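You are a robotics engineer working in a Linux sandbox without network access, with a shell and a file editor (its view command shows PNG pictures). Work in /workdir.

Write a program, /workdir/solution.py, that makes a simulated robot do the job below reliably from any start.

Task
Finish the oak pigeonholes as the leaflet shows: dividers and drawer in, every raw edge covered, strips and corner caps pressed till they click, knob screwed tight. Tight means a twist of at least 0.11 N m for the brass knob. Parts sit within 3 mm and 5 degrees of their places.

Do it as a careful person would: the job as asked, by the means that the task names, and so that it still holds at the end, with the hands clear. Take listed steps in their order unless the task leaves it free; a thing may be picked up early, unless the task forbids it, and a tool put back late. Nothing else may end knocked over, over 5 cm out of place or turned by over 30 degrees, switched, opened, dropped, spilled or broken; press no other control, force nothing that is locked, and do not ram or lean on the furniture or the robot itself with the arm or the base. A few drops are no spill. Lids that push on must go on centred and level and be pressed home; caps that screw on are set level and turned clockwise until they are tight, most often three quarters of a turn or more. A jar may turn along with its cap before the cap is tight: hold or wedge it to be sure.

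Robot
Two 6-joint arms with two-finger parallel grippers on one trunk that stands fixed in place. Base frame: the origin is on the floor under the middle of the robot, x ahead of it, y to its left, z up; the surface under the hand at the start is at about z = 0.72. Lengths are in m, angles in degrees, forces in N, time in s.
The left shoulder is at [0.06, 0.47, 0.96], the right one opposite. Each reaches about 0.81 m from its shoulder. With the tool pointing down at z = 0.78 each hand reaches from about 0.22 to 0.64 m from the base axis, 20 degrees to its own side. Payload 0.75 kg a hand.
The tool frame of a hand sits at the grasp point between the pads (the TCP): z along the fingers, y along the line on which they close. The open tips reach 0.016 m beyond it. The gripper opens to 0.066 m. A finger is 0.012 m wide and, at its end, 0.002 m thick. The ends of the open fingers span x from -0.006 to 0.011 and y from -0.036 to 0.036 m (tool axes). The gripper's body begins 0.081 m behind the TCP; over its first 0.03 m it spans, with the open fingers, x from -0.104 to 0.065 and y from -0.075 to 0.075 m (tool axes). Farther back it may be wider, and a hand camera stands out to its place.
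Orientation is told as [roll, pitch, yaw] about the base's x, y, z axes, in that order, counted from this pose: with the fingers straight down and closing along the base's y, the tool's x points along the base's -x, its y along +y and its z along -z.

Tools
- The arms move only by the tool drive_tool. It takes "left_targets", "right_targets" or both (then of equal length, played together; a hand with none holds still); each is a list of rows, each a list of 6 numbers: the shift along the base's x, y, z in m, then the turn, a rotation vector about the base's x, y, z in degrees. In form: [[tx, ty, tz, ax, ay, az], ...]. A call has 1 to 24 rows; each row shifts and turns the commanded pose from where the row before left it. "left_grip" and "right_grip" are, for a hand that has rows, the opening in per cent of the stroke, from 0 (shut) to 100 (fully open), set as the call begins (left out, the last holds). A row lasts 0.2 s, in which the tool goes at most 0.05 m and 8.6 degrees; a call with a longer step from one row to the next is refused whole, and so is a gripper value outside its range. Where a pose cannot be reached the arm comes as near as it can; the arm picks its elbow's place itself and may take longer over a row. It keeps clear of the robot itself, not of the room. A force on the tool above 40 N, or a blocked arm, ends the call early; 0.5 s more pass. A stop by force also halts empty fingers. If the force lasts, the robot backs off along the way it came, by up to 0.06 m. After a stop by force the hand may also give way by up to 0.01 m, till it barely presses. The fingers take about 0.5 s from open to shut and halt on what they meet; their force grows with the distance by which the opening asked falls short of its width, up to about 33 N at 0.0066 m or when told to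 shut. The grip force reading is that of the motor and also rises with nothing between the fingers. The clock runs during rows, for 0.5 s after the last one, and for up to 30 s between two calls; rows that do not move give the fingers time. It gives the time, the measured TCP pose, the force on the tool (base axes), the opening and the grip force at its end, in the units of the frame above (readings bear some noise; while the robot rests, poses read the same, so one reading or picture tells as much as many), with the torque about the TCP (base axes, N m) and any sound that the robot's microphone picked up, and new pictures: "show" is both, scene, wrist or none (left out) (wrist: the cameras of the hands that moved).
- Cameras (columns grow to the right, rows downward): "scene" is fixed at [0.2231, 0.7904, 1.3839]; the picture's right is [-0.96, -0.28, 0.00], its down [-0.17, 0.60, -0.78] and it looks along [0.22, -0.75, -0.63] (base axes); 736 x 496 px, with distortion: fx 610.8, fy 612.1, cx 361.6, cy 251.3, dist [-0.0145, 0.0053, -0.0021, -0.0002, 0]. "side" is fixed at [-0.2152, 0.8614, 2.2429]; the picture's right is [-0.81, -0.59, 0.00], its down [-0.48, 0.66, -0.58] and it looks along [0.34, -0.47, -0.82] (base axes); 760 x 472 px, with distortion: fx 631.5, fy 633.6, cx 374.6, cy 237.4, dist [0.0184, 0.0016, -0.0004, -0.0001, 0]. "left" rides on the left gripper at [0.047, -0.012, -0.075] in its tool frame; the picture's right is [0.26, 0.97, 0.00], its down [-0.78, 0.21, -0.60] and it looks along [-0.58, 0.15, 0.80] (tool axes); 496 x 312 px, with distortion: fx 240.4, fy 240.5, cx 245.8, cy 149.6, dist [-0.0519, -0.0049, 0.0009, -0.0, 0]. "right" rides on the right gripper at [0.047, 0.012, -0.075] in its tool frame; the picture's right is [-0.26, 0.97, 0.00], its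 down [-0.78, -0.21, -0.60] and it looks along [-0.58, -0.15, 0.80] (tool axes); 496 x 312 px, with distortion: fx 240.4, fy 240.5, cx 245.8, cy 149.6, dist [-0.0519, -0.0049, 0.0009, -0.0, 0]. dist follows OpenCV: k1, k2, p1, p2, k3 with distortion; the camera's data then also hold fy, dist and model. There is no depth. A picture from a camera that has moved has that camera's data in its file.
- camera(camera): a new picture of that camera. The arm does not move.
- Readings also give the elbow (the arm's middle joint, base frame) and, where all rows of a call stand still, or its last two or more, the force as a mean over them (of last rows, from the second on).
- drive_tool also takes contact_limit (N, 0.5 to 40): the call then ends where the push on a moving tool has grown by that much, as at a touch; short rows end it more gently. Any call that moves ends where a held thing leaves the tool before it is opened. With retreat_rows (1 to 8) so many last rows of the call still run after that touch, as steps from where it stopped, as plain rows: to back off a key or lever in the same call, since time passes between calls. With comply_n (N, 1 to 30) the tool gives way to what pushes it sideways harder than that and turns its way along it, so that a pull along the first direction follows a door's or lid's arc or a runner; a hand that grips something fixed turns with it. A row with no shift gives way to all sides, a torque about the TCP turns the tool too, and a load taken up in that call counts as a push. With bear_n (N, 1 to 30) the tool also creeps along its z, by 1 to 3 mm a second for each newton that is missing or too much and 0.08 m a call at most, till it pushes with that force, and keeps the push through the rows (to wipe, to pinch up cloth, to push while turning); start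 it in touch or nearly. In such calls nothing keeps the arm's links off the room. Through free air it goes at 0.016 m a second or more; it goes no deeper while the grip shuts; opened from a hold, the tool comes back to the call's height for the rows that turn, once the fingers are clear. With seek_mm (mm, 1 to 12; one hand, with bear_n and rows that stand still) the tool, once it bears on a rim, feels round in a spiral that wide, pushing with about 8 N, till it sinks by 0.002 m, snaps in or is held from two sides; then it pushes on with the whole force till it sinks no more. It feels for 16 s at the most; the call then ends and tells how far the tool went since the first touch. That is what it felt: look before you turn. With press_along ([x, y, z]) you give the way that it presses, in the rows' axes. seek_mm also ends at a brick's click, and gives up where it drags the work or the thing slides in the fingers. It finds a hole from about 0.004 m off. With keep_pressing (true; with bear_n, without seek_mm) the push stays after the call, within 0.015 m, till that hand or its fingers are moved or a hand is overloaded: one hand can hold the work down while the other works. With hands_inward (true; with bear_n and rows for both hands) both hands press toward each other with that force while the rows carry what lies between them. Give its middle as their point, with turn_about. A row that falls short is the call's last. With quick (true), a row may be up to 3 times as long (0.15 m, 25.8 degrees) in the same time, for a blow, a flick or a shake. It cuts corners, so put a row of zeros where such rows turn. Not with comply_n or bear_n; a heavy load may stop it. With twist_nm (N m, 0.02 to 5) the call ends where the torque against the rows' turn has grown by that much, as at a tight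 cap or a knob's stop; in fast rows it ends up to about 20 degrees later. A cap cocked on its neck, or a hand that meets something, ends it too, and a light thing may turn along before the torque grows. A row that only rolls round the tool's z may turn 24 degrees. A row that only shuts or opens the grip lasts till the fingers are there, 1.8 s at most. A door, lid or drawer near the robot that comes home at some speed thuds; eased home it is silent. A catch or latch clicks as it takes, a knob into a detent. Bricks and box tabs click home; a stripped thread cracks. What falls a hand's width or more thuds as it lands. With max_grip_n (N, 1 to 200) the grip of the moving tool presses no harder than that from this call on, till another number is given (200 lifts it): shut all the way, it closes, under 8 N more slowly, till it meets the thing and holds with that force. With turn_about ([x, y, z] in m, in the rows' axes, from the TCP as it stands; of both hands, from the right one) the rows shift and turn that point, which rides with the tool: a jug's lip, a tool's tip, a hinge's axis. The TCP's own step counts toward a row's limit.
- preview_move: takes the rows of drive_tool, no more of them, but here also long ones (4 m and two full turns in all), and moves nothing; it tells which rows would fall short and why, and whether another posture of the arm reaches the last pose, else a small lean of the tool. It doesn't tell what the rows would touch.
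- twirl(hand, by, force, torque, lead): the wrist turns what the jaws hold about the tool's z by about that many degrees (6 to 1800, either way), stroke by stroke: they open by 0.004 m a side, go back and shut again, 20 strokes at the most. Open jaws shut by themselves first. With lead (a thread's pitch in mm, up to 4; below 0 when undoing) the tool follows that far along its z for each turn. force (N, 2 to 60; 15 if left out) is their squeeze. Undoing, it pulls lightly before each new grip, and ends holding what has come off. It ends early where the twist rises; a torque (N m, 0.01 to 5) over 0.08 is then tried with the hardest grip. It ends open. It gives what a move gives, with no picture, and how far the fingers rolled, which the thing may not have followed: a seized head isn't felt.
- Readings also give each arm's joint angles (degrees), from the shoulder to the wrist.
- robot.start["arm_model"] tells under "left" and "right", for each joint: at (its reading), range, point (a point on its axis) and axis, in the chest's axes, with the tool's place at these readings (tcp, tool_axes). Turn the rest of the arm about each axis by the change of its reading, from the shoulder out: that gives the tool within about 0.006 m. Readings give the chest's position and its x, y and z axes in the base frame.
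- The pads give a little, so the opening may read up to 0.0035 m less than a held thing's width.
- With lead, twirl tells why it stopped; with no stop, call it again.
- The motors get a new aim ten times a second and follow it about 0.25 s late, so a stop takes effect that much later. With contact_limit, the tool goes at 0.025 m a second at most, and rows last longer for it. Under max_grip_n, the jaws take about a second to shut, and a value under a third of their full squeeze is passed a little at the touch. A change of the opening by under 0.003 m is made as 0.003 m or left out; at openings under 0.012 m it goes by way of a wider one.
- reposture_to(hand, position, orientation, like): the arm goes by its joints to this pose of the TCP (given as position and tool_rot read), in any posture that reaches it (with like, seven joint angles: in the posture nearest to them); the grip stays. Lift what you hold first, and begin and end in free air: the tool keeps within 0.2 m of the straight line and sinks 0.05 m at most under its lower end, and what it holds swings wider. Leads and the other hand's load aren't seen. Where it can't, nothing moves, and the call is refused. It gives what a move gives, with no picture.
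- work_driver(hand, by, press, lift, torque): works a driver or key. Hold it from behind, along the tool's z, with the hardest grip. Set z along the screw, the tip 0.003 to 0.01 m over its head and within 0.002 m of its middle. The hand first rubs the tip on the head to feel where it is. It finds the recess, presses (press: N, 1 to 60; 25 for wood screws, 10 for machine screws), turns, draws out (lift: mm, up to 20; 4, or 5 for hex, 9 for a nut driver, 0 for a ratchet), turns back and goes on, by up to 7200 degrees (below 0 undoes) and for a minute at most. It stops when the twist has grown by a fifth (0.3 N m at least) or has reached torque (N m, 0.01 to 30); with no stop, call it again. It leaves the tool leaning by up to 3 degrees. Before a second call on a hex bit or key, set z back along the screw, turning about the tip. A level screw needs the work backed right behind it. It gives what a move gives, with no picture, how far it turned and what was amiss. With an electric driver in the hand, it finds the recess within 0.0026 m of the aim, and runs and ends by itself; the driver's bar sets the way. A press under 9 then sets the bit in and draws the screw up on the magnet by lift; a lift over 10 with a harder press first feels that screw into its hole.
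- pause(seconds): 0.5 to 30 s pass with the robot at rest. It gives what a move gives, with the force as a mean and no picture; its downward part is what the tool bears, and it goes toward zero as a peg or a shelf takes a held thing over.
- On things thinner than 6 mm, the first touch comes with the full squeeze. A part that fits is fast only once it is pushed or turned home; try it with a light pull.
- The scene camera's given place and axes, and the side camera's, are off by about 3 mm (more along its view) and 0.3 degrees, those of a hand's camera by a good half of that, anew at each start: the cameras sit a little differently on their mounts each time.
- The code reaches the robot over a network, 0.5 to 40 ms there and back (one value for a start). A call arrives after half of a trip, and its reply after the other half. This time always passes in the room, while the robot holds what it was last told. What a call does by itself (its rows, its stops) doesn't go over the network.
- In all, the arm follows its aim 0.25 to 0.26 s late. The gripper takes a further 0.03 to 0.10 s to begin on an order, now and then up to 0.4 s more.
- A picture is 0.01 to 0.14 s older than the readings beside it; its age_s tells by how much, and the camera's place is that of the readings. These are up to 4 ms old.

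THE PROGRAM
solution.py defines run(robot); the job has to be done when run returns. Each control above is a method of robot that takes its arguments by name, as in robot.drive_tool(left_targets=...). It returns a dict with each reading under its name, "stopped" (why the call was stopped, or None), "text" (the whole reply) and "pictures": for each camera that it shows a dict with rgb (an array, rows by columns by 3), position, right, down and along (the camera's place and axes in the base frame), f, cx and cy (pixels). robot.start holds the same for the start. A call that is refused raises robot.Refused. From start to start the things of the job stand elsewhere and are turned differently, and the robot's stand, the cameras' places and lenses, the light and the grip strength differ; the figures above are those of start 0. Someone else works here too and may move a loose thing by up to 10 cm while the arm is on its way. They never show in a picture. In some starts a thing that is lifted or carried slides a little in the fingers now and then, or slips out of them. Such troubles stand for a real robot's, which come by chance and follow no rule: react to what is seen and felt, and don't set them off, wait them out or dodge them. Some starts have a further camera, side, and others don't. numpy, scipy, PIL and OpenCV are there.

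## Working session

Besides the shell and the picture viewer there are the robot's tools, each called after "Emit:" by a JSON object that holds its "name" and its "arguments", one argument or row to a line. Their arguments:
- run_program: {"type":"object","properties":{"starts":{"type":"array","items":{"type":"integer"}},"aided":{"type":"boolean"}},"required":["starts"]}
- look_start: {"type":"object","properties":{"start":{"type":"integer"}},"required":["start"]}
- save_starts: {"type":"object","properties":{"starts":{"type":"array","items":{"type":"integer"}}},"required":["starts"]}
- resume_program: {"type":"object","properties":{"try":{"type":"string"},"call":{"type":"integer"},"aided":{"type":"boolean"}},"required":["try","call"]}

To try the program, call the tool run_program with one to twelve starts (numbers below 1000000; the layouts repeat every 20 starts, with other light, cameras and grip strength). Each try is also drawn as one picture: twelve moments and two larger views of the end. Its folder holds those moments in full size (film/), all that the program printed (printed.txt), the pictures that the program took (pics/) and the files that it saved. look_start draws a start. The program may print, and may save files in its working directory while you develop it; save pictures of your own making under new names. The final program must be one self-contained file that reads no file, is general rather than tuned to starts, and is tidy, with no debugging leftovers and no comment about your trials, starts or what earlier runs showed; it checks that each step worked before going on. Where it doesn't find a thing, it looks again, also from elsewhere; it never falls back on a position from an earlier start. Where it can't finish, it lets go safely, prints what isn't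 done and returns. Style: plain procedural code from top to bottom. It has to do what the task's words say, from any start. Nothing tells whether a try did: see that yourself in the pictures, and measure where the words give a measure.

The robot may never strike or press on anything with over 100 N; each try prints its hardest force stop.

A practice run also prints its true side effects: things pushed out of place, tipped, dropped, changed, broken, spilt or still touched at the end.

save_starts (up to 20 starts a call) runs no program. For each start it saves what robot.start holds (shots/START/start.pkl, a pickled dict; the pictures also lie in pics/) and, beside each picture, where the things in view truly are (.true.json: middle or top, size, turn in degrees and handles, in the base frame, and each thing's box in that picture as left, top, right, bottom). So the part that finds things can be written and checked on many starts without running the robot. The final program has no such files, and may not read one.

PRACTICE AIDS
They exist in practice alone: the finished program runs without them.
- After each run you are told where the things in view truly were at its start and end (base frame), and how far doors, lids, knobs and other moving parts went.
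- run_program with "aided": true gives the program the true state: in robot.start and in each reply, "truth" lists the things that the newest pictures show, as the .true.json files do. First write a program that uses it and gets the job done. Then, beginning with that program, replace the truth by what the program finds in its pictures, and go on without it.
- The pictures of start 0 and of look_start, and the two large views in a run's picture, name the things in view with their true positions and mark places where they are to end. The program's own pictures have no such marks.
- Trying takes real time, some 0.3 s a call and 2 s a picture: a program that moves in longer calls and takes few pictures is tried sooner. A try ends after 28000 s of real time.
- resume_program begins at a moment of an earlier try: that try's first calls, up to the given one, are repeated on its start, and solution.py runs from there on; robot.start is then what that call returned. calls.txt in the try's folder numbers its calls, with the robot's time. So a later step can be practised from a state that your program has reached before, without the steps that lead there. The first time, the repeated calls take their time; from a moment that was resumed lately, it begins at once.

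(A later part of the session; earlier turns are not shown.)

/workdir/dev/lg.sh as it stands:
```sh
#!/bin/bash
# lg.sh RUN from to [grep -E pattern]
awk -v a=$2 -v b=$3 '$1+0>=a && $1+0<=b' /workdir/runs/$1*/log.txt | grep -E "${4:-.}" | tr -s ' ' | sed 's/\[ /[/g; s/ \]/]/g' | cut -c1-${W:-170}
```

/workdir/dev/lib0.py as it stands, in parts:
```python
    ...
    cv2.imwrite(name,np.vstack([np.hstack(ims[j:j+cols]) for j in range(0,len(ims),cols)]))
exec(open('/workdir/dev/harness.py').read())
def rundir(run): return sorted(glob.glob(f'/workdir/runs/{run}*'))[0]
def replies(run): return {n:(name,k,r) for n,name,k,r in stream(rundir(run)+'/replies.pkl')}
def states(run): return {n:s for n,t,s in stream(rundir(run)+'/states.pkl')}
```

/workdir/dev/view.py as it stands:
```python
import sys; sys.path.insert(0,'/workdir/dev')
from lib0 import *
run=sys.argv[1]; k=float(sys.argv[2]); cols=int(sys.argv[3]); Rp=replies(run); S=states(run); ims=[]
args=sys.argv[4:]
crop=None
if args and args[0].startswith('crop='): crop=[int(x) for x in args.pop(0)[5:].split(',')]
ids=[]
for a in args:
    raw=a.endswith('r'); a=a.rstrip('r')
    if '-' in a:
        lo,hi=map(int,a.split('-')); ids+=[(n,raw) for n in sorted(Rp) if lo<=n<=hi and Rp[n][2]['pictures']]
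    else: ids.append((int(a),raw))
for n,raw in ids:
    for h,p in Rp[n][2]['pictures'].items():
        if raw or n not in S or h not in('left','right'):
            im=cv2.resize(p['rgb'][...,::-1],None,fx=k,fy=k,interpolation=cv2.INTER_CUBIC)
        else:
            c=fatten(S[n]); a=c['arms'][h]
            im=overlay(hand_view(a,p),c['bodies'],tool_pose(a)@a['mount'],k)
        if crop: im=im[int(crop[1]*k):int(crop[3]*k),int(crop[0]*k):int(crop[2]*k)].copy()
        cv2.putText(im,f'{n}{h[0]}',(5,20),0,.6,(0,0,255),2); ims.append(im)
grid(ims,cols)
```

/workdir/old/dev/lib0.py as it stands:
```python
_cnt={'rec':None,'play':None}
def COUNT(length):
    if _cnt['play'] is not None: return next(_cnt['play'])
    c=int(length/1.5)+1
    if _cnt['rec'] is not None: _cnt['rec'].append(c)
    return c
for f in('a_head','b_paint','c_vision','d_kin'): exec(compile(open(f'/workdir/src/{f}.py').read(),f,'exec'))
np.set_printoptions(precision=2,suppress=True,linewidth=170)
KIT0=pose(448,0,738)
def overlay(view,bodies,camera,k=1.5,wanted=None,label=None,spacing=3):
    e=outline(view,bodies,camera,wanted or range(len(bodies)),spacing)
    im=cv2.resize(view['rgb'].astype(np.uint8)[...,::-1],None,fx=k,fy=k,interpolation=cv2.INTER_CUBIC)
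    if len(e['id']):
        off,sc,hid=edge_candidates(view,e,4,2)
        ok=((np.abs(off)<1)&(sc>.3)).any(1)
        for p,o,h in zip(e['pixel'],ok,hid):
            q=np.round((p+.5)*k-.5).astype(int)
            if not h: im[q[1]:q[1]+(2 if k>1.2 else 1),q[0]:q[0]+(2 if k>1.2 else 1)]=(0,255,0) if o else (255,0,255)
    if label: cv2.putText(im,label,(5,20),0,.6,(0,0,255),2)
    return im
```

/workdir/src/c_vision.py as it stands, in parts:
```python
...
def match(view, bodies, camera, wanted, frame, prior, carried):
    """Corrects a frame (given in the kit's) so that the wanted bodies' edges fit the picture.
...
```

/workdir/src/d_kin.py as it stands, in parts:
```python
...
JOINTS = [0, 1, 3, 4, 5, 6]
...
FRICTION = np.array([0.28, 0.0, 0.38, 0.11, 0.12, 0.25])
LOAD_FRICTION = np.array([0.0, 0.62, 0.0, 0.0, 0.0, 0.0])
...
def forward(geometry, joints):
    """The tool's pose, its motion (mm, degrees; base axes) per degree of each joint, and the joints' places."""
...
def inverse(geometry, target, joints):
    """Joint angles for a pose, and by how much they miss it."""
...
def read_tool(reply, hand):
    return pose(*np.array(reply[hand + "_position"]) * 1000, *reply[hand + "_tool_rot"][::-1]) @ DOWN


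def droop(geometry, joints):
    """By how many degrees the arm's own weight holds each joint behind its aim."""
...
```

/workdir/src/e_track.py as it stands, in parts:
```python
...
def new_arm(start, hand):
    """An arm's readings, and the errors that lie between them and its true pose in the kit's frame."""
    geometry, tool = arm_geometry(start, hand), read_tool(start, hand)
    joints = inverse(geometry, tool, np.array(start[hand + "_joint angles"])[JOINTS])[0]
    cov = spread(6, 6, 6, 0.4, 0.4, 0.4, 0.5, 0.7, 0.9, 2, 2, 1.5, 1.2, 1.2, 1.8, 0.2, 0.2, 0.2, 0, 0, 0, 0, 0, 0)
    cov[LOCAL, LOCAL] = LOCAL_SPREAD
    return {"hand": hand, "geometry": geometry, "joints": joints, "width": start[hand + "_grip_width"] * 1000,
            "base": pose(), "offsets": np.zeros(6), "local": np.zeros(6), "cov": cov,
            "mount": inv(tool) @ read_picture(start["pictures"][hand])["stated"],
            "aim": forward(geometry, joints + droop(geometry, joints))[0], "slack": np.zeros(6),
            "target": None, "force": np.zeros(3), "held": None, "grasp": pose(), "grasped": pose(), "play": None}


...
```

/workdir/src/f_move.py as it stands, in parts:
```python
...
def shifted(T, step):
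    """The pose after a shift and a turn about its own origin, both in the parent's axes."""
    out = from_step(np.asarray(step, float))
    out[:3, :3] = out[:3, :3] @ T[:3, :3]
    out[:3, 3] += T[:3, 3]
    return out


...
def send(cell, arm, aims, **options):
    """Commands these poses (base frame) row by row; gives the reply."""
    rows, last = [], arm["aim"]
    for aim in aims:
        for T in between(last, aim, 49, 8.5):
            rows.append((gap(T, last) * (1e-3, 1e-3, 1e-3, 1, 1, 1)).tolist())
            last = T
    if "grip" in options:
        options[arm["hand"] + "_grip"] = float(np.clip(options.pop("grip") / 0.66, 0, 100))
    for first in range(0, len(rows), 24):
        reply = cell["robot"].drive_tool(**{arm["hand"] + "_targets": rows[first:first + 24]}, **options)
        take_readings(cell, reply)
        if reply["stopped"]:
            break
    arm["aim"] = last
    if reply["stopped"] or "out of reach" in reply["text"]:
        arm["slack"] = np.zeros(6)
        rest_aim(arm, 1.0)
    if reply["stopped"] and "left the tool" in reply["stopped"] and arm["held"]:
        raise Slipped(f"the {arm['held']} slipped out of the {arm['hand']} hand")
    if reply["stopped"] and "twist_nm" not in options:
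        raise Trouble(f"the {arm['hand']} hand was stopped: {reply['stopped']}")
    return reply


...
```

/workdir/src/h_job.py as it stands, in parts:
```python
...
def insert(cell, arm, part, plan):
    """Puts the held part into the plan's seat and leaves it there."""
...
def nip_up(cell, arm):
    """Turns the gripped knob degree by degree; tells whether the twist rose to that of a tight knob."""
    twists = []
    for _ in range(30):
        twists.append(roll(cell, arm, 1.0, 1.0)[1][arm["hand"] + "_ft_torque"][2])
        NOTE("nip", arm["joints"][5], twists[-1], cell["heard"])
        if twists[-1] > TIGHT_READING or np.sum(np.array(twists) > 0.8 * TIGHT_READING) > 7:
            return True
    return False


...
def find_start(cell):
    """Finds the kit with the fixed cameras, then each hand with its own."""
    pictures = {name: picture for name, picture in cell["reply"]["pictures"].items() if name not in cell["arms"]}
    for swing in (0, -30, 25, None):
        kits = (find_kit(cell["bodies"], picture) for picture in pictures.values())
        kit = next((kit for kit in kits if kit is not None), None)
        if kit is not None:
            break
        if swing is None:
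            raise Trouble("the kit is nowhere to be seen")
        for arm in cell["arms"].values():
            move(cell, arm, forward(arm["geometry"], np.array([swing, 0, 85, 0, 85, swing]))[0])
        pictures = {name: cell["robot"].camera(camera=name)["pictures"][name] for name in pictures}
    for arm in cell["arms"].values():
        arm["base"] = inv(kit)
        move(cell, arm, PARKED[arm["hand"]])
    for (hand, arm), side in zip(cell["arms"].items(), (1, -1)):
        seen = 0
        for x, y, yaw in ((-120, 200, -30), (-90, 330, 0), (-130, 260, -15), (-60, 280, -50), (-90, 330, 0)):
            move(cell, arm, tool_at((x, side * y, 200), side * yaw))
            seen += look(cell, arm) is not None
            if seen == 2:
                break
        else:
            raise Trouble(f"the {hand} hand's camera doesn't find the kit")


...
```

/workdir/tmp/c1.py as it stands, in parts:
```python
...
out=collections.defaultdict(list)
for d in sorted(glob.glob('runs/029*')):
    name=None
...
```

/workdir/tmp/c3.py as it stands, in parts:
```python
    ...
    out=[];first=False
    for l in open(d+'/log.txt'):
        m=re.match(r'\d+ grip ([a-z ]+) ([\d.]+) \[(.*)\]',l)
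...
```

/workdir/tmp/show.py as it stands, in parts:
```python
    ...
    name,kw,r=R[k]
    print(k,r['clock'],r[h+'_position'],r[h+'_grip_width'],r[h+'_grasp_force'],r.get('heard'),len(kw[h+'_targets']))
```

View /workdir/tmp/m1.png

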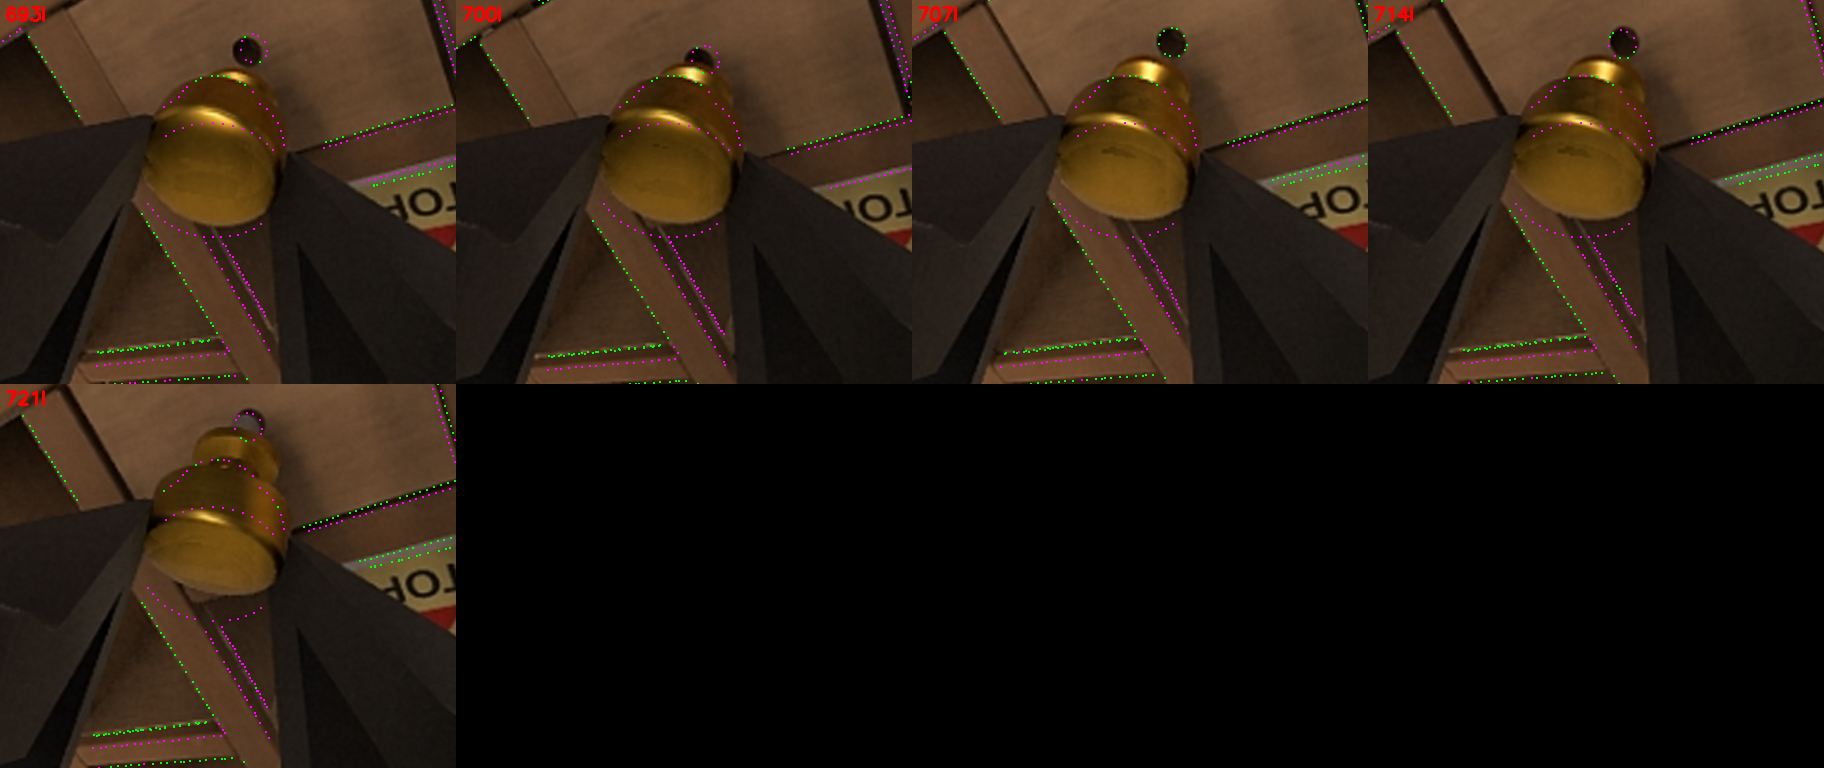

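```bash
cd /workdir; W=150 dev/lg.sh 034_start45 572 626 'PLAN|grip|level|rocked|pressed|held|\*\*\*|see l|guide|CHECK'; python3 dev/view.py 034_start45 1.0 4 575-656; cp tmp/m.png tmp/m1.png
```

```text
573 == CHECK right wall strip clock 938.1 real 2508 cpu 64
573 PLAN left divider strip ('right', 6.4, 0, 10, 0, 0, [494, 558]) False
575 see left divider strip [-0.05 0.16 -0.01 0. 0. -0.08] 33 36
577 see left divider strip [-0.16 -0.2 -0.04 -0.03 0.01 0.28] 41 62
581 grip left divider strip 10.7 [-0.44 -0.22 -0.88 0.01 0.42 0.11]
584 held [-0.32 -0.16 0.02 0.56 -0.06 0.1] 43 52 | far [-0.43 -0.28 0.61 0.36 -0.74 0.06] 46 58 
586 held [-0.24 -0.04 -0.06 0.57 -0.08 0.26] 18 30 | far [-0.4 -0.27 0.86 0.48 -1.19 -0.07] 33 40 
588 guide [-7. -2.2 -2. 1. 1.] [-5.94 4.62 -0.51 -19.79 6.55 1.16] [0.7, -0.4, 3.6]
589 guide [-7. 1. -3.8 1. 1.] [-5.53 4.59 -0.91 -19.89 6.45 1.13] [4.1, 2.1, 8.8]
590 guide [-7. 0.5 -5.6 1. 0.] [-6.71 0.85 -1.97 0.25 6.47 -0.1] [-4.3, -6.4, 2.9]
591 guide [-7. -1.2 -5.6 1. 0.] [-6.63 -0.35 -1.86 0.23 6.56 0.3] [-6.3, -5.5, 2.4]
592 guide [2. 0.3 -5.6 0.8 0.] [2.19 -1.12 -4.48 -0.04 5.26 -0.15] [2.5, -0.8, 5.3]
593 guide [1.5 0. -5.4 0. 0.] [1.56 0.78 -3.05 -0.12 -0.11 0.27] [5.7, 6.3, 2.6]
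594 guide [1. 2.3 -5.4] [1.42 1.24 -3.18 -0.32 -0.41 0.02] [11.6, 8.8, 0.5]
595 guide [1. -2.3 -5.4] [1.45 -1.17 -4.02 0.07 -0.02 0.4] [-6.8, -5.2, 5.2]
595 rocked left divider strip 2.32 [1.46 -1.15 0.4] 4.02
596 guide [0. 0. -5.4] [0.8 0.19 -4.55 -0.12 -0.22 0.36] [4.7, 5.7, -0.3]
598 == CHECK staged left divider strip clock 979.1 real 2610 cpu 66
598 PLAN left divider strip ('left', 6.4, 180, 15, 0, 0, [560, 540]) True
601 see left divider strip [-0.21 0. -0. -0. 0. 0.17] 28 28
603 see left divider strip [0.04 0. 0. -0. -0. 0.09] 36 36
607 grip left divider strip 10.7 [1.42 -1.56 0.1 -0.44 -0.38 0.34]
610 held [0.11 0.3 0.26 -1.16 -0.04 0.57] 25 58 | far [-0.68 0.39 0.92 -0.82 -1.81 0.96] 50 62 SLID
612 held [-0.24 -0.09 -0.03 -0.38 -0.06 0.01] 34 36 | far [-0.3 0.04 0.49 -0.28 -0.74 0.14] 40 43 
614 guide [-7. -2.2 -2. 1. 1.] [5.29 4.13 -0.89 -19.79 -6.59 -1.23] [-2.3, 3.2, 4.6]
615 guide [-7. 1. -3.8 1. 1.] [5.09 4.14 -1.73 -20.19 -6.56 -1.27] [2.4, -0.2, 8.9]
616 guide [-7. 0.5 -5.6 1. 0.] [5.49 0.29 -3.23 -0.3 -6.6 -0.46] [-5.6, 3.9, 3.8]
617 guide [-7. -1.2 -5.6 1. 0.] [5.43 -1.6 -3.13 -0.1 -6.71 -0.45] [-7.7, 4.1, 6.1]
618 guide [2. 0.3 -5.6 0.8 0.] [-1.7 -1.49 -5.9 -0.14 -5.6 -0.4] [-5.1, 8.5, 4.8]
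619 guide [1.5 0. -5.4 0. 0.] [-1.46 -0.43 -6.13 -0.27 -0.18 -0.28] [6.6, -4.0, 2.5]
620 guide [1. 2.3 -5.4] [-1.56 0.07 -6.03 -0.27 -0.18 -0.29] [7.4, -0.4, -0.6]
621 guide [1. -2.3 -5.4] [-1.44 -1.69 -6.55 -0.06 -0.18 -0.41] [-7.5, 5.5, 4.7]
621 rocked left divider strip 1.7 [1.39 -1.7 -0.41] 6.55
622 guide [0. 0. -5.4] [-1.1 0.1 -6.44 -0.34 -0.07 -0.48] [7.8, -5.6, -0.3]
623 guide [0. 0. -6.] [-0.63 0.19 -7.25 -0.79 0.13 -0.7] [9.3, -5.6, 13.1]
624 guide [0. 0. -6.] [-0.36 0.24 -7.6 -0.78 -0.07 -0.79] [0.1, -1.7, 18.0]
625 guide [0. 0. -6.] [-0.14 0.39 -8.98 -1.06 -0.48 -1.01] [5.3, -5.7, 22.4]
625 pressed left divider strip 20 [0.03 0.13 -1.01] 8.97
626 guide [0. 0. -6.] [0.01 0.61 -8.02 -0.7 0.04 -0.63] [6.7, -3.1, 6.8]
```

View /workdir/tmp/m1.png

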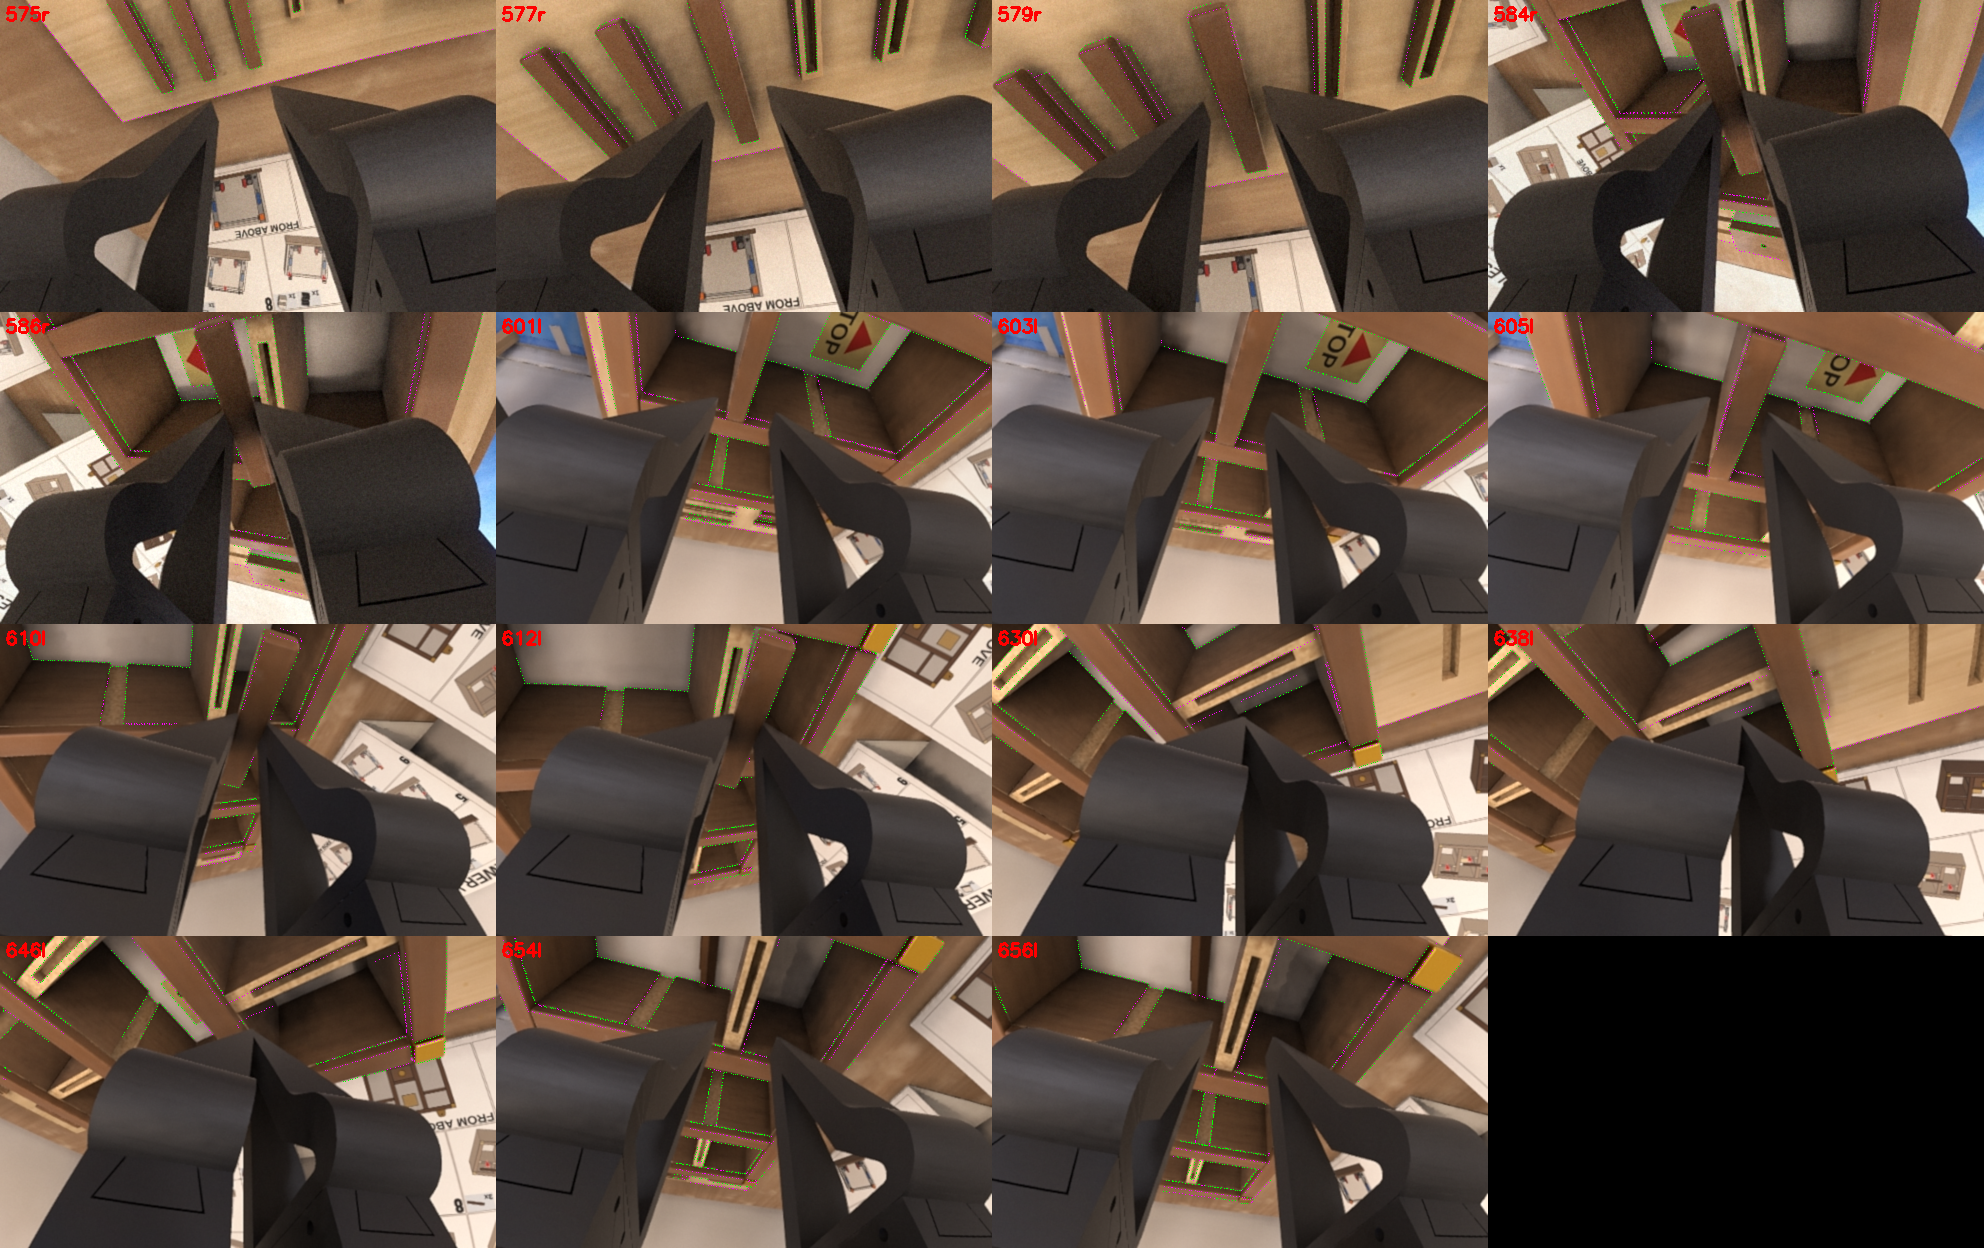

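```bash
cd /workdir; cat > tmp/a.py <<'E'
import sys; sys.path.insert(0,'/workdir/dev')
from lib0 import *
run=sys.argv[1]; h=sys.argv[2]; Rp=replies(run)
for n in range(int(sys.argv[3]),int(sys.argv[4])+1):
    r=Rp[n][2]; print(n,r['clock'],round(r[h+'_grip_width']*1000,1),r[h+'_grasp_force'],r[h+'_force'],r[h+'_ft_torque'],np.round(np.array(r[h+'_position'])*1000,1),r.get('heard'))
E
cp tmp/a.py dev/rd.py; python3 dev/rd.py 034_start45 left 606 631; python3 dev/view.py 034_start45 3 2 crop=130,0,380,190 605r 612r 630r 654r; ls runs/034_start45/film
```

```text
606 995.2 24.8 0.0 [-4.8, 6.5, 1.3] [-0.03, -0.04, 0.04] [420.1 -17.  854.6] None
607 996.2 10.7 33.1 [0.7, -1.2, 3.5] [0.13, 0.09, 0.04] [420.6 -18.  855. ] None
608 997.7 10.7 33.6 [0.5, -1.2, -3.1] [-0.06, -0.01, -0.02] [419.2 -17.2 874.3] None
609 999.7 10.7 32.7 [5.5, -5.0, -1.4] [0.02, 0.07, -0.05] [474.6  77.2 901.2] None
610 1000.5 10.7 32.9 [5.8, -5.0, -1.1] [0.05, 0.09, -0.02] [474.6  77.3 901.3] None
611 1002.3 10.7 32.8 [0.5, 0.2, 1.9] [0.07, 0.07, -0.04] [473.9  84.9 881.3] None
612 1003.1 10.7 33.3 [0.5, -0.2, 2.5] [0.05, 0.04, -0.06] [473.8  85.  880.8] None
613 1005.2 10.7 33.0 [-5.1, 4.4, -0.3] [-0.01, -0.05, 0.09] [474.   81.8 868.2] None
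614 1007.5 10.7 33.3 [-2.3, 3.2, 4.6] [-0.18, -0.11, -0.07] [474.   83.8 855. ] None
615 1008.9 10.7 32.9 [2.4, -0.2, 8.9] [-0.01, -0.15, -0.13] [473.9  83.7 854.1] None
616 1013.1 10.7 32.6 [-5.6, 3.9, 3.8] [-0.01, -0.09, 0.08] [482.8  81.  855.1] None
617 1014.2 10.7 32.9 [-7.7, 4.1, 6.1] [-0.12, -0.01, -0.05] [484.7  80.9 855.2] None
618 1016.2 10.7 32.7 [-5.1, 8.5, 4.8] [0.03, -0.09, -0.09] [484.8  74.1 852.8] None
619 1017.9 10.7 32.4 [6.6, -4.0, 2.5] [0.3, 0.04, 0.03] [485.3  76.2 854. ] None
620 1019.1 10.7 32.9 [7.4, -0.4, -0.6] [0.1, -0.17, -0.1] [484.8  76.1 854.1] None
621 1020.7 10.7 32.5 [-7.5, 5.5, 4.7] [0.06, 0.01, 0.1] [486.6  76.2 853.6] None
622 1021.8 10.7 33.1 [7.8, -5.6, -0.3] [0.01, 0.01, 0.05] [484.8  76.6 853.7] None
623 1022.8 10.7 32.8 [9.3, -5.6, 13.1] [0.13, -0.01, -0.04] [484.7  77.2 852.9] None
624 1023.7 10.7 33.0 [0.1, -1.7, 18.0] [-0.14, -0.15, 0.02] [484.6  77.4 852.5] None
625 1024.7 10.7 33.1 [5.3, -5.7, 22.4] [-0.01, -0.11, -0.02] [484.3  77.5 851. ] None
626 1025.6 10.7 33.1 [6.7, -3.1, 6.8] [0.31, -0.08, -0.07] [484.3  77.8 852.1] None
627 1026.6 20.8 0.1 [1.5, -1.7, 1.3] [0.05, 0.06, -0.11] [480.8  78.3 849.1] None
628 1028.0 20.8 0.0 [0.1, -0.1, -2.3] [-0.06, -0.02, -0.06] [476.4  77.5 867.3] None
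629 1030.5 0.0 25.5 [0.7, 0.1, 2.8] [0.06, 0.06, -0.03] [488.9  74.4 878.9] None
630 1031.3 0.0 25.5 [0.0, -0.3, 1.1] [0.01, 0.09, -0.08] [488.8  74.4 878.6] None
631 1033.3 0.0 25.3 [0.9, -0.4, 1.6] [0.08, 0.03, -0.1] [487.4  73.2 859.6] None
00_0s.png
01_34s.png
02_75s.png
03_117s.png
04_171s.png
05_239s.png
06_376s.png
07_517s.png
08_673s.png
09_791s.png
10_926s.png
11_1079s.png
```

View /workdir/tmp/m.png

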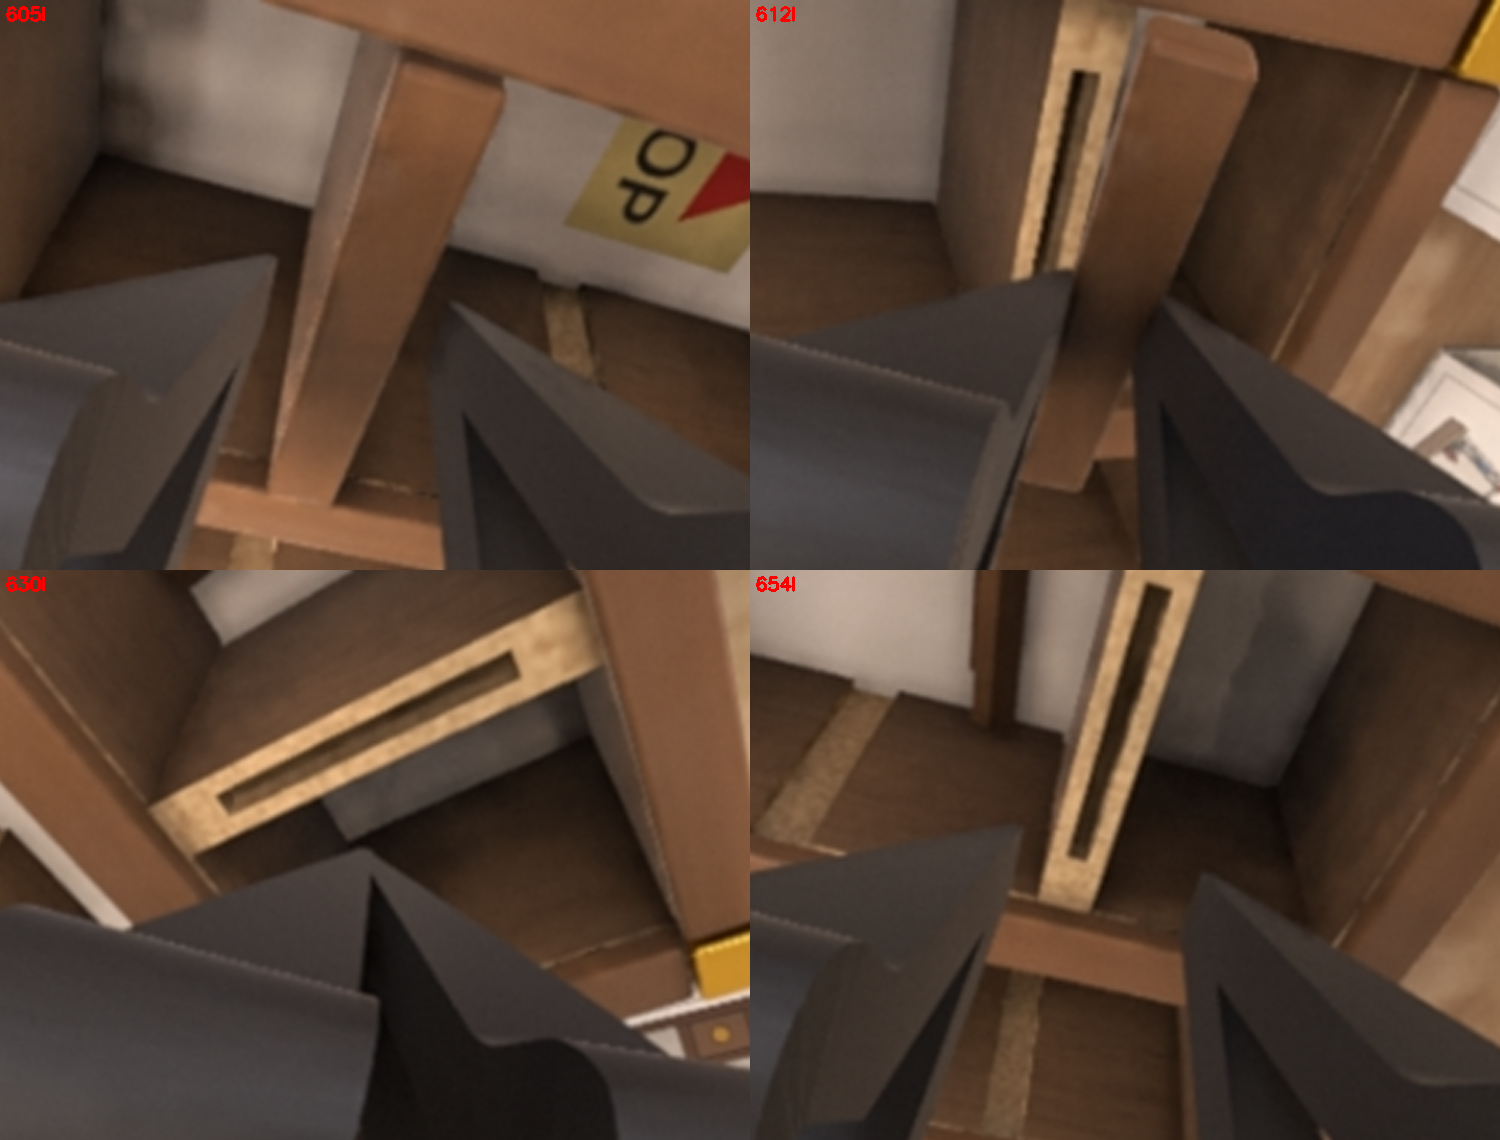

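```bash
cd /workdir; W=150 dev/lg.sh 034_start45 598 632 'move|hand|\*\*\*'; python3 - <<'E'
import sys; sys.path.insert(0,'/workdir/dev')
from lib0 import *
Rp=replies('034_start45')
for n in range(612,630): print(n,Rp[n][2]['left_joint angles'],len(Rp[n][1]['left_targets']),np.round(np.sum(Rp[n][1]['left_targets'],0)*[1e3,1e3,1e3,1,1,1],1))
E
python3 - <<'E'
import re,glob,numpy as np,sys
sys.path.insert(0,'/workdir/dev')
from lib0 import *
# jump of the hand at each release of a cap or strip, and the miss of the lift after it
for d in sorted(glob.glob('runs/034*')):
    Rp=replies(d.split('/')[1]); out=[]
    for n in sorted(Rp)[1:-1]:
        k=Rp[n][1]
        for h in('left','right'):
            g=k.get(h+'_grip')
            if g and len(k[h+'_targets'])==1 and 30<g<39 and Rp[n-1][2][h+'_grasp_force']>20:
                a,b,c=(np.array(Rp[i][2][h+'_position'])*1000 for i in(n-1,n,n+1))
                out.append(f"{np.linalg.norm((b-a)[:2]):.1f}/{(b-a)[2]:.0f}/{np.linalg.norm((c-a)[:2]):.1f}")
    print(d[-2:],' '.join(out))
E
```

```text
598 move right [-0.66 -0.28 1.2 -0.1 -0.11 0.09]
599 move right [1.07 -1.91 -1.73 -0.24 -0.22 0.12]
600 move left [-0.23 -0.59 1.04 -0.14 0.22 -0.38]
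601 hand left [0.21 0.22 0.53 0.14 -0.23 0.03] 459 665 
602 move left [1.1 -1.02 0.99 0.29 -0.17 0.09]
603 hand left [-0.47 0.15 0.47 0.04 0.08 -0.] 427 577 
604 move left [-0.49 0.89 -1.05 0.06 0.14 0.16]
605 hand left [-0.04 0.14 0.08 0.1 0.08 -0.] 387 561 
606 move left [1.01 -0.49 -0.23 -0.04 -0.18 0.31]
608 move left [-0.98 0.86 -0.76 -0.16 -0.12 -0.3]
609 move left [1.9 1.14 1.31 -0.22 0.41 0.04]
610 hand left [-0.33 -0.3 -0.01 -0.05 -0.04 0.] 296 359 
611 move left [-0.82 1.65 2.35 0.03 -0.23 0.12]
612 hand left [0.05 0.32 -0.08 0.01 -0. 0.08] 313 381 
613 move left [-1.23 -1.82 -0.64 -0.3 0.18 0.06]
628 move left [-3.96 -0.62 -2.26 0.05 0.07 -0.36]
629 move left [2.64 0.29 0.19 0.16 -0.25 -0.43]
630 hand left [0.39 -0.42 -0.32 -0.03 0.01 0.05] 269 369 
631 move left [0.52 -0.48 -0.23 -0.17 -0.04 -0.16]
612 [44.5, 33.4, 0.0, 78.2, -6.1, 47.5, -41.2] 1 [0. 0. 0. 0. 0. 0.]
613 [44.5, 35.0, 0.0, 77.9, -5.2, 46.6, -41.4] 4 [ 3.4 -3.8 -7.  -0.5  0.  -0.4]
614 [44.4, 36.0, 0.0, 78.9, -5.7, 44.9, -41.2] 9 [ -3.1   5.6 -20.8   1.2   0.9   0.5]
615 [44.6, 35.9, 0.0, 79.2, -6.3, 44.4, -40.7] 4 [-11.8  -6.2  -5.    0.1   0.7  -0.7]
616 [39.1, 46.7, 0.0, 57.1, 11.0, 69.8, -51.0] 18 [18.6 -0.1  6.3 -1.3 18.7  0.2]
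617 [38.9, 47.4, 0.0, 55.8, 11.0, 70.7, -51.1] 3 [ 7.5  4.7  0.7  0.2 -0.7  0.4]
618 [39.2, 48.0, 0.0, 55.3, 11.9, 69.8, -51.1] 7 [-12.2 -21.8   0.8  -2.1   0.4  -0.7]
619 [37.7, 44.8, 0.0, 62.1, 16.8, 63.2, -55.0] 6 [ 6.2  9.5 12.2 -5.6 -1.3  0.6]
620 [37.7, 44.8, 0.0, 62.2, 16.9, 63.1, -54.9] 3 [-9.8 -5.3 -1.3  0.2  0.4 -0.9]
621 [37.5, 45.3, 0.0, 61.4, 17.0, 63.7, -55.2] 5 [ 18.1  11.6 -11.9   0.8  -0.1   1.3]
622 [37.6, 44.6, 0.0, 62.5, 17.0, 62.9, -55.2] 3 [-8.3 -4.5 14.3 -0.8 -0.6 -0.6]
623 [37.7, 44.3, 0.0, 63.3, 16.9, 62.0, -55.6] 2 [ -6.4   7.9 -33.8   3.    2.6  -0.4]
624 [37.7, 44.4, 0.0, 63.3, 16.7, 62.1, -55.6] 2 [ -2.9   3.9 -10.8   1.2   0.8  -0.2]
625 [37.8, 44.5, 0.0, 63.3, 16.3, 62.0, -55.6] 2 [ -3.7   4.8 -12.8   1.4   1.   -0.3]
626 [37.6, 44.3, 0.0, 63.5, 17.0, 62.0, -55.7] 2 [ 11.4 -15.3  43.3  -4.8  -3.4   0.8]
627 [37.7, 44.3, 0.0, 64.0, 17.1, 62.2, -55.7] 1 [0. 0. 0. 0. 0. 0.]
628 [38.0, 42.6, 0.0, 63.7, 17.0, 64.3, -55.2] 4 [-0.4 -2.9 37.1 -1.3 -1.8 -0.4]
629 [41.3, 42.6, 0.0, 60.5, 4.4, 64.2, -0.3] 10 [  4.6  -0.5 -10.8   4.3   7.5  46.8]
42 0.8/-0/1.3 0.5/-0/0.7 0.3/0/0.4 0.8/-2/1.1 1.0/0/0.4 1.5/-1/1.9 0.9/-1/1.1 0.9/-0/1.8 1.3/-1/1.5 1.3/-1/1.5 1.0/-1/1.4 0.6/0/0.2 0.6/-1/1.6 0.7/-2/0.4 0.9/-0/0.6 0.9/-0/0.9 1.4/-0/1.9 0.5/-0/0.5 1.4/-1/2.0 0.2/-0/0.9 1.1/-3/1.5 1.5/-0/2.3 0.7/-1/1.9
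43 0.2/0/1.7 0.1/0/1.5 1.2/-0/1.0 0.1/-0/1.0 0.2/0/1.6 0.5/-0/1.2 0.7/0/0.9 0.4/0/1.2 0.8/-0/0.9 0.9/0/0.9 0.5/-0/1.1 0.3/0/1.4 2.4/-3/0.9 0.9/-1/1.8 1.0/-1/1.3 0.5/0/1.7 1.3/-0/1.2 1.3/-1/1.4 1.7/-3/3.3 1.2/-1/0.5 0.6/0/1.5 2.8/-1/2.3 1.7/-1/3.4
44 0.4/-0/1.2 0.4/-1/2.5 0.5/0/0.3 0.1/0/1.6 2.4/-4/3.2 1.8/-1/2.3 1.8/-2/1.5 1.6/0/2.6 0.8/-1/0.7 0.3/-1/1.4 0.3/-1/1.3 1.6/-1/3.2 1.5/-1/1.4 0.3/-1/1.0 0.9/-0/0.5 0.6/-0/0.3 0.2/0/1.3 0.1/-0/1.3 0.1/0/0.9 1.3/-0/2.6 2.7/-2/5.2 0.6/-0/1.8 1.7/-2/3.8
45 0.8/-3/1.1 0.9/-1/1.4 5.9/0/8.5 0.2/-2/4.4 1.2/-3/1.1 1.6/-0/3.5 0.8/-0/1.4 0.1/0/0.6 1.0/-1/1.4 0.2/-2/1.0 0.5/-2/1.9 1.1/-2/0.9 0.1/0/2.4 0.1/0/2.1 0.9/-0/1.7 1.4/-1/3.4 2.1/-3/3.9 1.3/-0/1.9 3.9/-0/7.4 2.1/-3/2.7 3.5/-3/7.9
46 0.9/-0/0.0 0.2/-1/0.6 0.0/-0/0.6 1.2/2/2.7 0.6/0/0.3 0.4/0/1.6 0.6/0/1.5 0.8/0/0.6 0.2/0/0.4 0.5/-0/1.8 0.0/0/0.4 0.9/-0/1.2 2.0/-0/2.8 1.1/-0/1.1 0.0/0/0.6 0.6/0/1.2
47 0.4/-0/1.2 0.7/-2/0.4 0.1/-0/1.6 1.9/-2/2.6 1.0/-3/0.8 1.3/0/2.6 2.0/-3/3.5 1.2/-1/1.7 1.7/0/4.5 0.5/0/0.3 0.9/-1/1.3 1.0/-2/2.6 0.3/-0/0.9 0.0/-0/2.0 0.8/-0/2.1 1.1/-1/1.4 2.4/-2/3.7 1.1/-1/2.0 0.8/-0/2.2 2.4/-1/3.5 2.3/-3/3.0 1.6/-0/4.6 0.7/-0/2.0 1.3/0/1.2
48 0.5/-1/2.0 0.3/-2/1.1 0.2/-0/1.8 1.1/-0/1.0 0.0/-2/3.7 0.6/-0/1.7 1.4/-1/1.2 0.7/0/0.1 0.7/-1/1.1 0.1/-0/0.6 0.8/-1/1.0 1.3/-0/2.6 0.6/-5/1.3 0.3/-2/1.0 0.4/0/1.1 2.1/-1/2.3 0.9/-1/1.3 2.8/-2/2.3 1.2/-0/1.4 1.8/-3/2.8 0.2/0/1.0 0.9/-1/1.4 0.9/-0/0.8
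49 0.1/-0/0.3 3.9/1/6.9 0.7/-0/0.0 2.1/-2/2.2 0.2/0/0.2 0.8/0/0.1 0.2/-0/1.7 1.7/0/2.9 0.1/0/0.6 0.1/0/0.4 1.0/-0/0.7 0.4/0/1.0 0.2/0/0.2 0.1/0/0.9 0.1/0/1.2 0.8/0/1.4 0.3/-1/0.7 0.8/0/2.2 0.1/0/0.4 1.0/-1/0.4 0.8/-0/1.7 0.7/1/0.9 1.3/0/1.7
```

```bash
cd /workdir; cat > tmp/f1.py <<'E'
import sys,re; sys.path.insert(0,'/workdir/dev')
from lib0 import *
import pickle
out={}
for d in sorted(glob.glob('runs/034*'))+sorted(glob.glob('runs/029*'))[1::2]:
    run=d.split('/')[1]; Rp=replies(run); S=states(run); s0=S[min(S)]
    mv={(int(l.split()[0]),l.split()[2]) for l in open(d+'/log.txt') if re.match(r'\d+ move',l)}
    for h in('left','right'):
        g=s0['arms'][h]['geometry']; cmd=forward(g,g['at']+droop(g,g['at']))[0]; q0=g['at']; qc0=q0+droop(g,q0); rows=[]
        for n in sorted(Rp):
            name,k,r=Rp[n]
            if h+'_targets' not in k: continue
            path=[]
            for row in k[h+'_targets']: cmd=shifted(cmd,np.array(row)*(1e3,1e3,1e3,1,1,1)); path.append(cmd)
            if r['stopped']: break
            q=inverse(g,read_tool(r,h),np.array(r[h+'_joint angles'])[JOINTS])[0]
            if (n,h) in mv:
                qc=inverse(g,cmd,q)[0]
                prev=inverse(g,path[-3],q)[0]-droop(g,q) if len(path)>2 else q0
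                sag=droop(g,q)
                rows.append((n,qc-q-sag,q-q0,qc-sag-prev,sag,q))
            q0=q
        out[run,h]=rows
pickle.dump(out,open('tmp/fr.pkl','wb'))
E
python3 tmp/f1.py; cat > tmp/f2.py <<'E'
import sys,re; sys.path.insert(0,'/workdir/dev')
from lib0 import *
out=pickle.load(open('tmp/fr.pkl','rb'))
for (run,h),rows in out.items():
    o,dq,last,sag,q=(np.array([r[i] for r in rows]) for i in range(1,6)); line=[]
    for j in range(6):
        ok=(np.abs(dq[:,j])>.5)&(np.sign(dq[:,j])==np.sign(last[:,j]))&(np.abs(last[:,j])>.3); s=np.sign(dq[ok,j])
        nom=(FRICTION[j]+LOAD_FRICTION[j]*np.abs(sag[ok,j]))*s
        A=np.c_[np.ones(ok.sum()),nom,sag[ok,j]-sag[ok,j].mean()][:,:3 if j in(1,2) else 2]; c=np.linalg.lstsq(A,o[ok,j],rcond=None)[0]
        line.append(f"{c[0]:5.2f} x{c[1]:.2f} ({np.std(o[ok,j]-A@c):.2f})")
    print(run[-2:],h[0],' | '.join(line))
print(np.abs(sag).mean(0))
E
python3 tmp/f2.py
```

```text
42 l -0.13 x0.75 (0.15) | -0.48 x1.13 (0.26) |  0.44 x1.07 (0.38) |  0.08 x1.40 (0.38) | -0.15 x0.68 (0.34) | -0.22 x1.17 (0.40)
42 r -0.04 x1.23 (0.15) | -0.17 x1.06 (0.19) |  0.38 x0.72 (0.45) | -0.39 x3.18 (0.91) | -0.34 x0.69 (0.42) |  0.29 x1.53 (0.80)
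43 l -0.20 x1.41 (0.13) | -0.74 x0.99 (0.30) |  0.56 x0.85 (0.35) |  0.27 x-0.02 (0.58) |  0.04 x0.59 (0.36) | -0.25 x0.70 (0.58)
43 r -0.04 x0.82 (0.16) | -0.19 x1.04 (0.20) |  0.01 x0.72 (0.35) | -0.07 x1.74 (0.45) | -0.12 x0.09 (0.34) |  0.01 x1.20 (0.40)
44 l -0.19 x1.02 (0.16) | -0.35 x0.96 (0.17) |  0.43 x0.93 (0.32) |  0.09 x0.68 (0.68) | -0.31 x0.63 (0.34) | -0.15 x0.72 (0.61)
44 r -0.15 x1.05 (0.04) | -0.16 x0.94 (0.23) | -0.58 x1.64 (0.41) |  0.48 x-0.55 (0.79) |  0.37 x1.04 (0.35) | -0.44 x0.30 (0.75)
45 l -0.09 x-0.11 (0.07) | -0.15 x0.95 (0.25) |  0.13 x1.25 (0.42) |  0.08 x0.00 (0.25) |  0.01 x1.30 (0.31) | -0.11 x1.11 (0.34)
45 r  0.06 x0.96 (0.13) | -0.19 x0.99 (0.23) | -0.59 x1.21 (0.50) |  0.18 x0.61 (0.69) |  0.37 x0.99 (0.43) | -0.00 x0.64 (0.60)
46 l -0.02 x1.33 (0.26) | -0.19 x1.03 (0.26) |  0.26 x1.01 (0.39) |  0.03 x1.52 (0.63) | -0.27 x0.63 (0.31) |  0.04 x1.71 (0.66)
46 r -0.12 x1.02 (0.13) | -0.07 x0.98 (0.21) | -0.15 x1.00 (0.19) | -0.28 x3.03 (0.52) |  0.02 x0.82 (0.24) |  0.23 x1.93 (0.48)
47 l -0.03 x1.09 (0.22) | -0.16 x1.01 (0.20) |  0.24 x1.27 (0.43) | -0.09 x2.62 (0.70) | -0.32 x0.87 (0.39) |  0.09 x1.53 (0.80)
47 r -0.10 x1.05 (0.10) |  0.08 x1.01 (0.27) | -0.14 x1.43 (0.44) | -0.69 x3.93 (1.14) | -0.19 x1.27 (0.42) |  0.61 x2.40 (1.02)
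48 l -0.11 x0.89 (0.08) | -0.01 x0.97 (0.27) | -0.67 x1.10 (0.51) |  0.36 x1.22 (0.56) |  0.32 x0.88 (0.42) | -0.24 x0.81 (0.56)
48 r -0.03 x1.18 (0.16) | -0.17 x0.88 (0.27) | -0.58 x1.22 (0.46) |  0.44 x1.31 (0.60) |  0.46 x1.37 (0.43) | -0.24 x0.85 (0.67)
49 l  0.24 x1.56 (0.31) | -0.14 x0.99 (0.23) | -0.21 x1.09 (0.35) | -0.01 x1.99 (0.61) |  0.01 x0.63 (0.32) |  0.26 x1.72 (0.59)
49 r  0.05 x1.28 (0.12) | -0.22 x1.05 (0.25) |  0.01 x1.28 (0.53) | -0.18 x2.22 (0.64) | -0.13 x1.09 (0.51) |  0.05 x1.51 (0.59)
35 l -0.05 x0.86 (0.16) | -0.25 x0.99 (0.15) | -0.06 x1.12 (0.22) |  0.05 x1.91 (0.42) | -0.03 x1.09 (0.26) |  0.14 x1.26 (0.45)
35 r -0.24 x0.75 (0.17) | -0.23 x0.97 (0.22) | -0.24 x1.29 (0.47) | -0.05 x1.65 (0.61) |  0.06 x0.59 (0.41) | -0.34 x0.79 (0.45)
37 l -0.11 x0.82 (0.07) | -0.27 x1.03 (0.21) | -0.36 x1.18 (0.41) |  0.20 x1.39 (0.37) |  0.29 x0.52 (0.41) | -0.19 x1.47 (0.40)
37 r -0.27 x1.10 (0.08) | -0.27 x1.00 (0.18) |  0.01 x1.12 (0.33) |  0.08 x0.87 (0.69) |  0.03 x0.49 (0.29) | -0.35 x0.77 (0.55)
39 l  0.01 x1.09 (0.12) | -0.28 x0.98 (0.15) |  0.20 x1.02 (0.31) | -0.04 x1.31 (0.25) | -0.05 x0.85 (0.27) | -0.00 x0.97 (0.31)
39 r  0.00 x0.85 (0.15) | -0.35 x0.94 (0.26) | -0.21 x1.31 (0.39) |  0.13 x0.38 (0.43) |  0.21 x0.84 (0.33) | -0.03 x0.72 (0.46)
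41 l  0.01 x1.05 (0.11) | -0.09 x0.98 (0.27) | -0.22 x1.27 (0.48) | -0.01 x1.15 (0.46) |  0.11 x1.11 (0.39) |  0.18 x1.29 (0.44)
41 r -0.10 x0.95 (0.12) | -0.36 x1.02 (0.26) |  0.12 x0.92 (0.51) | -0.22 x0.98 (0.53) | -0.01 x0.75 (0.40) | -0.14 x0.84 (0.42)
[0.   1.21 0.44 0.06 0.09 0.01]
```

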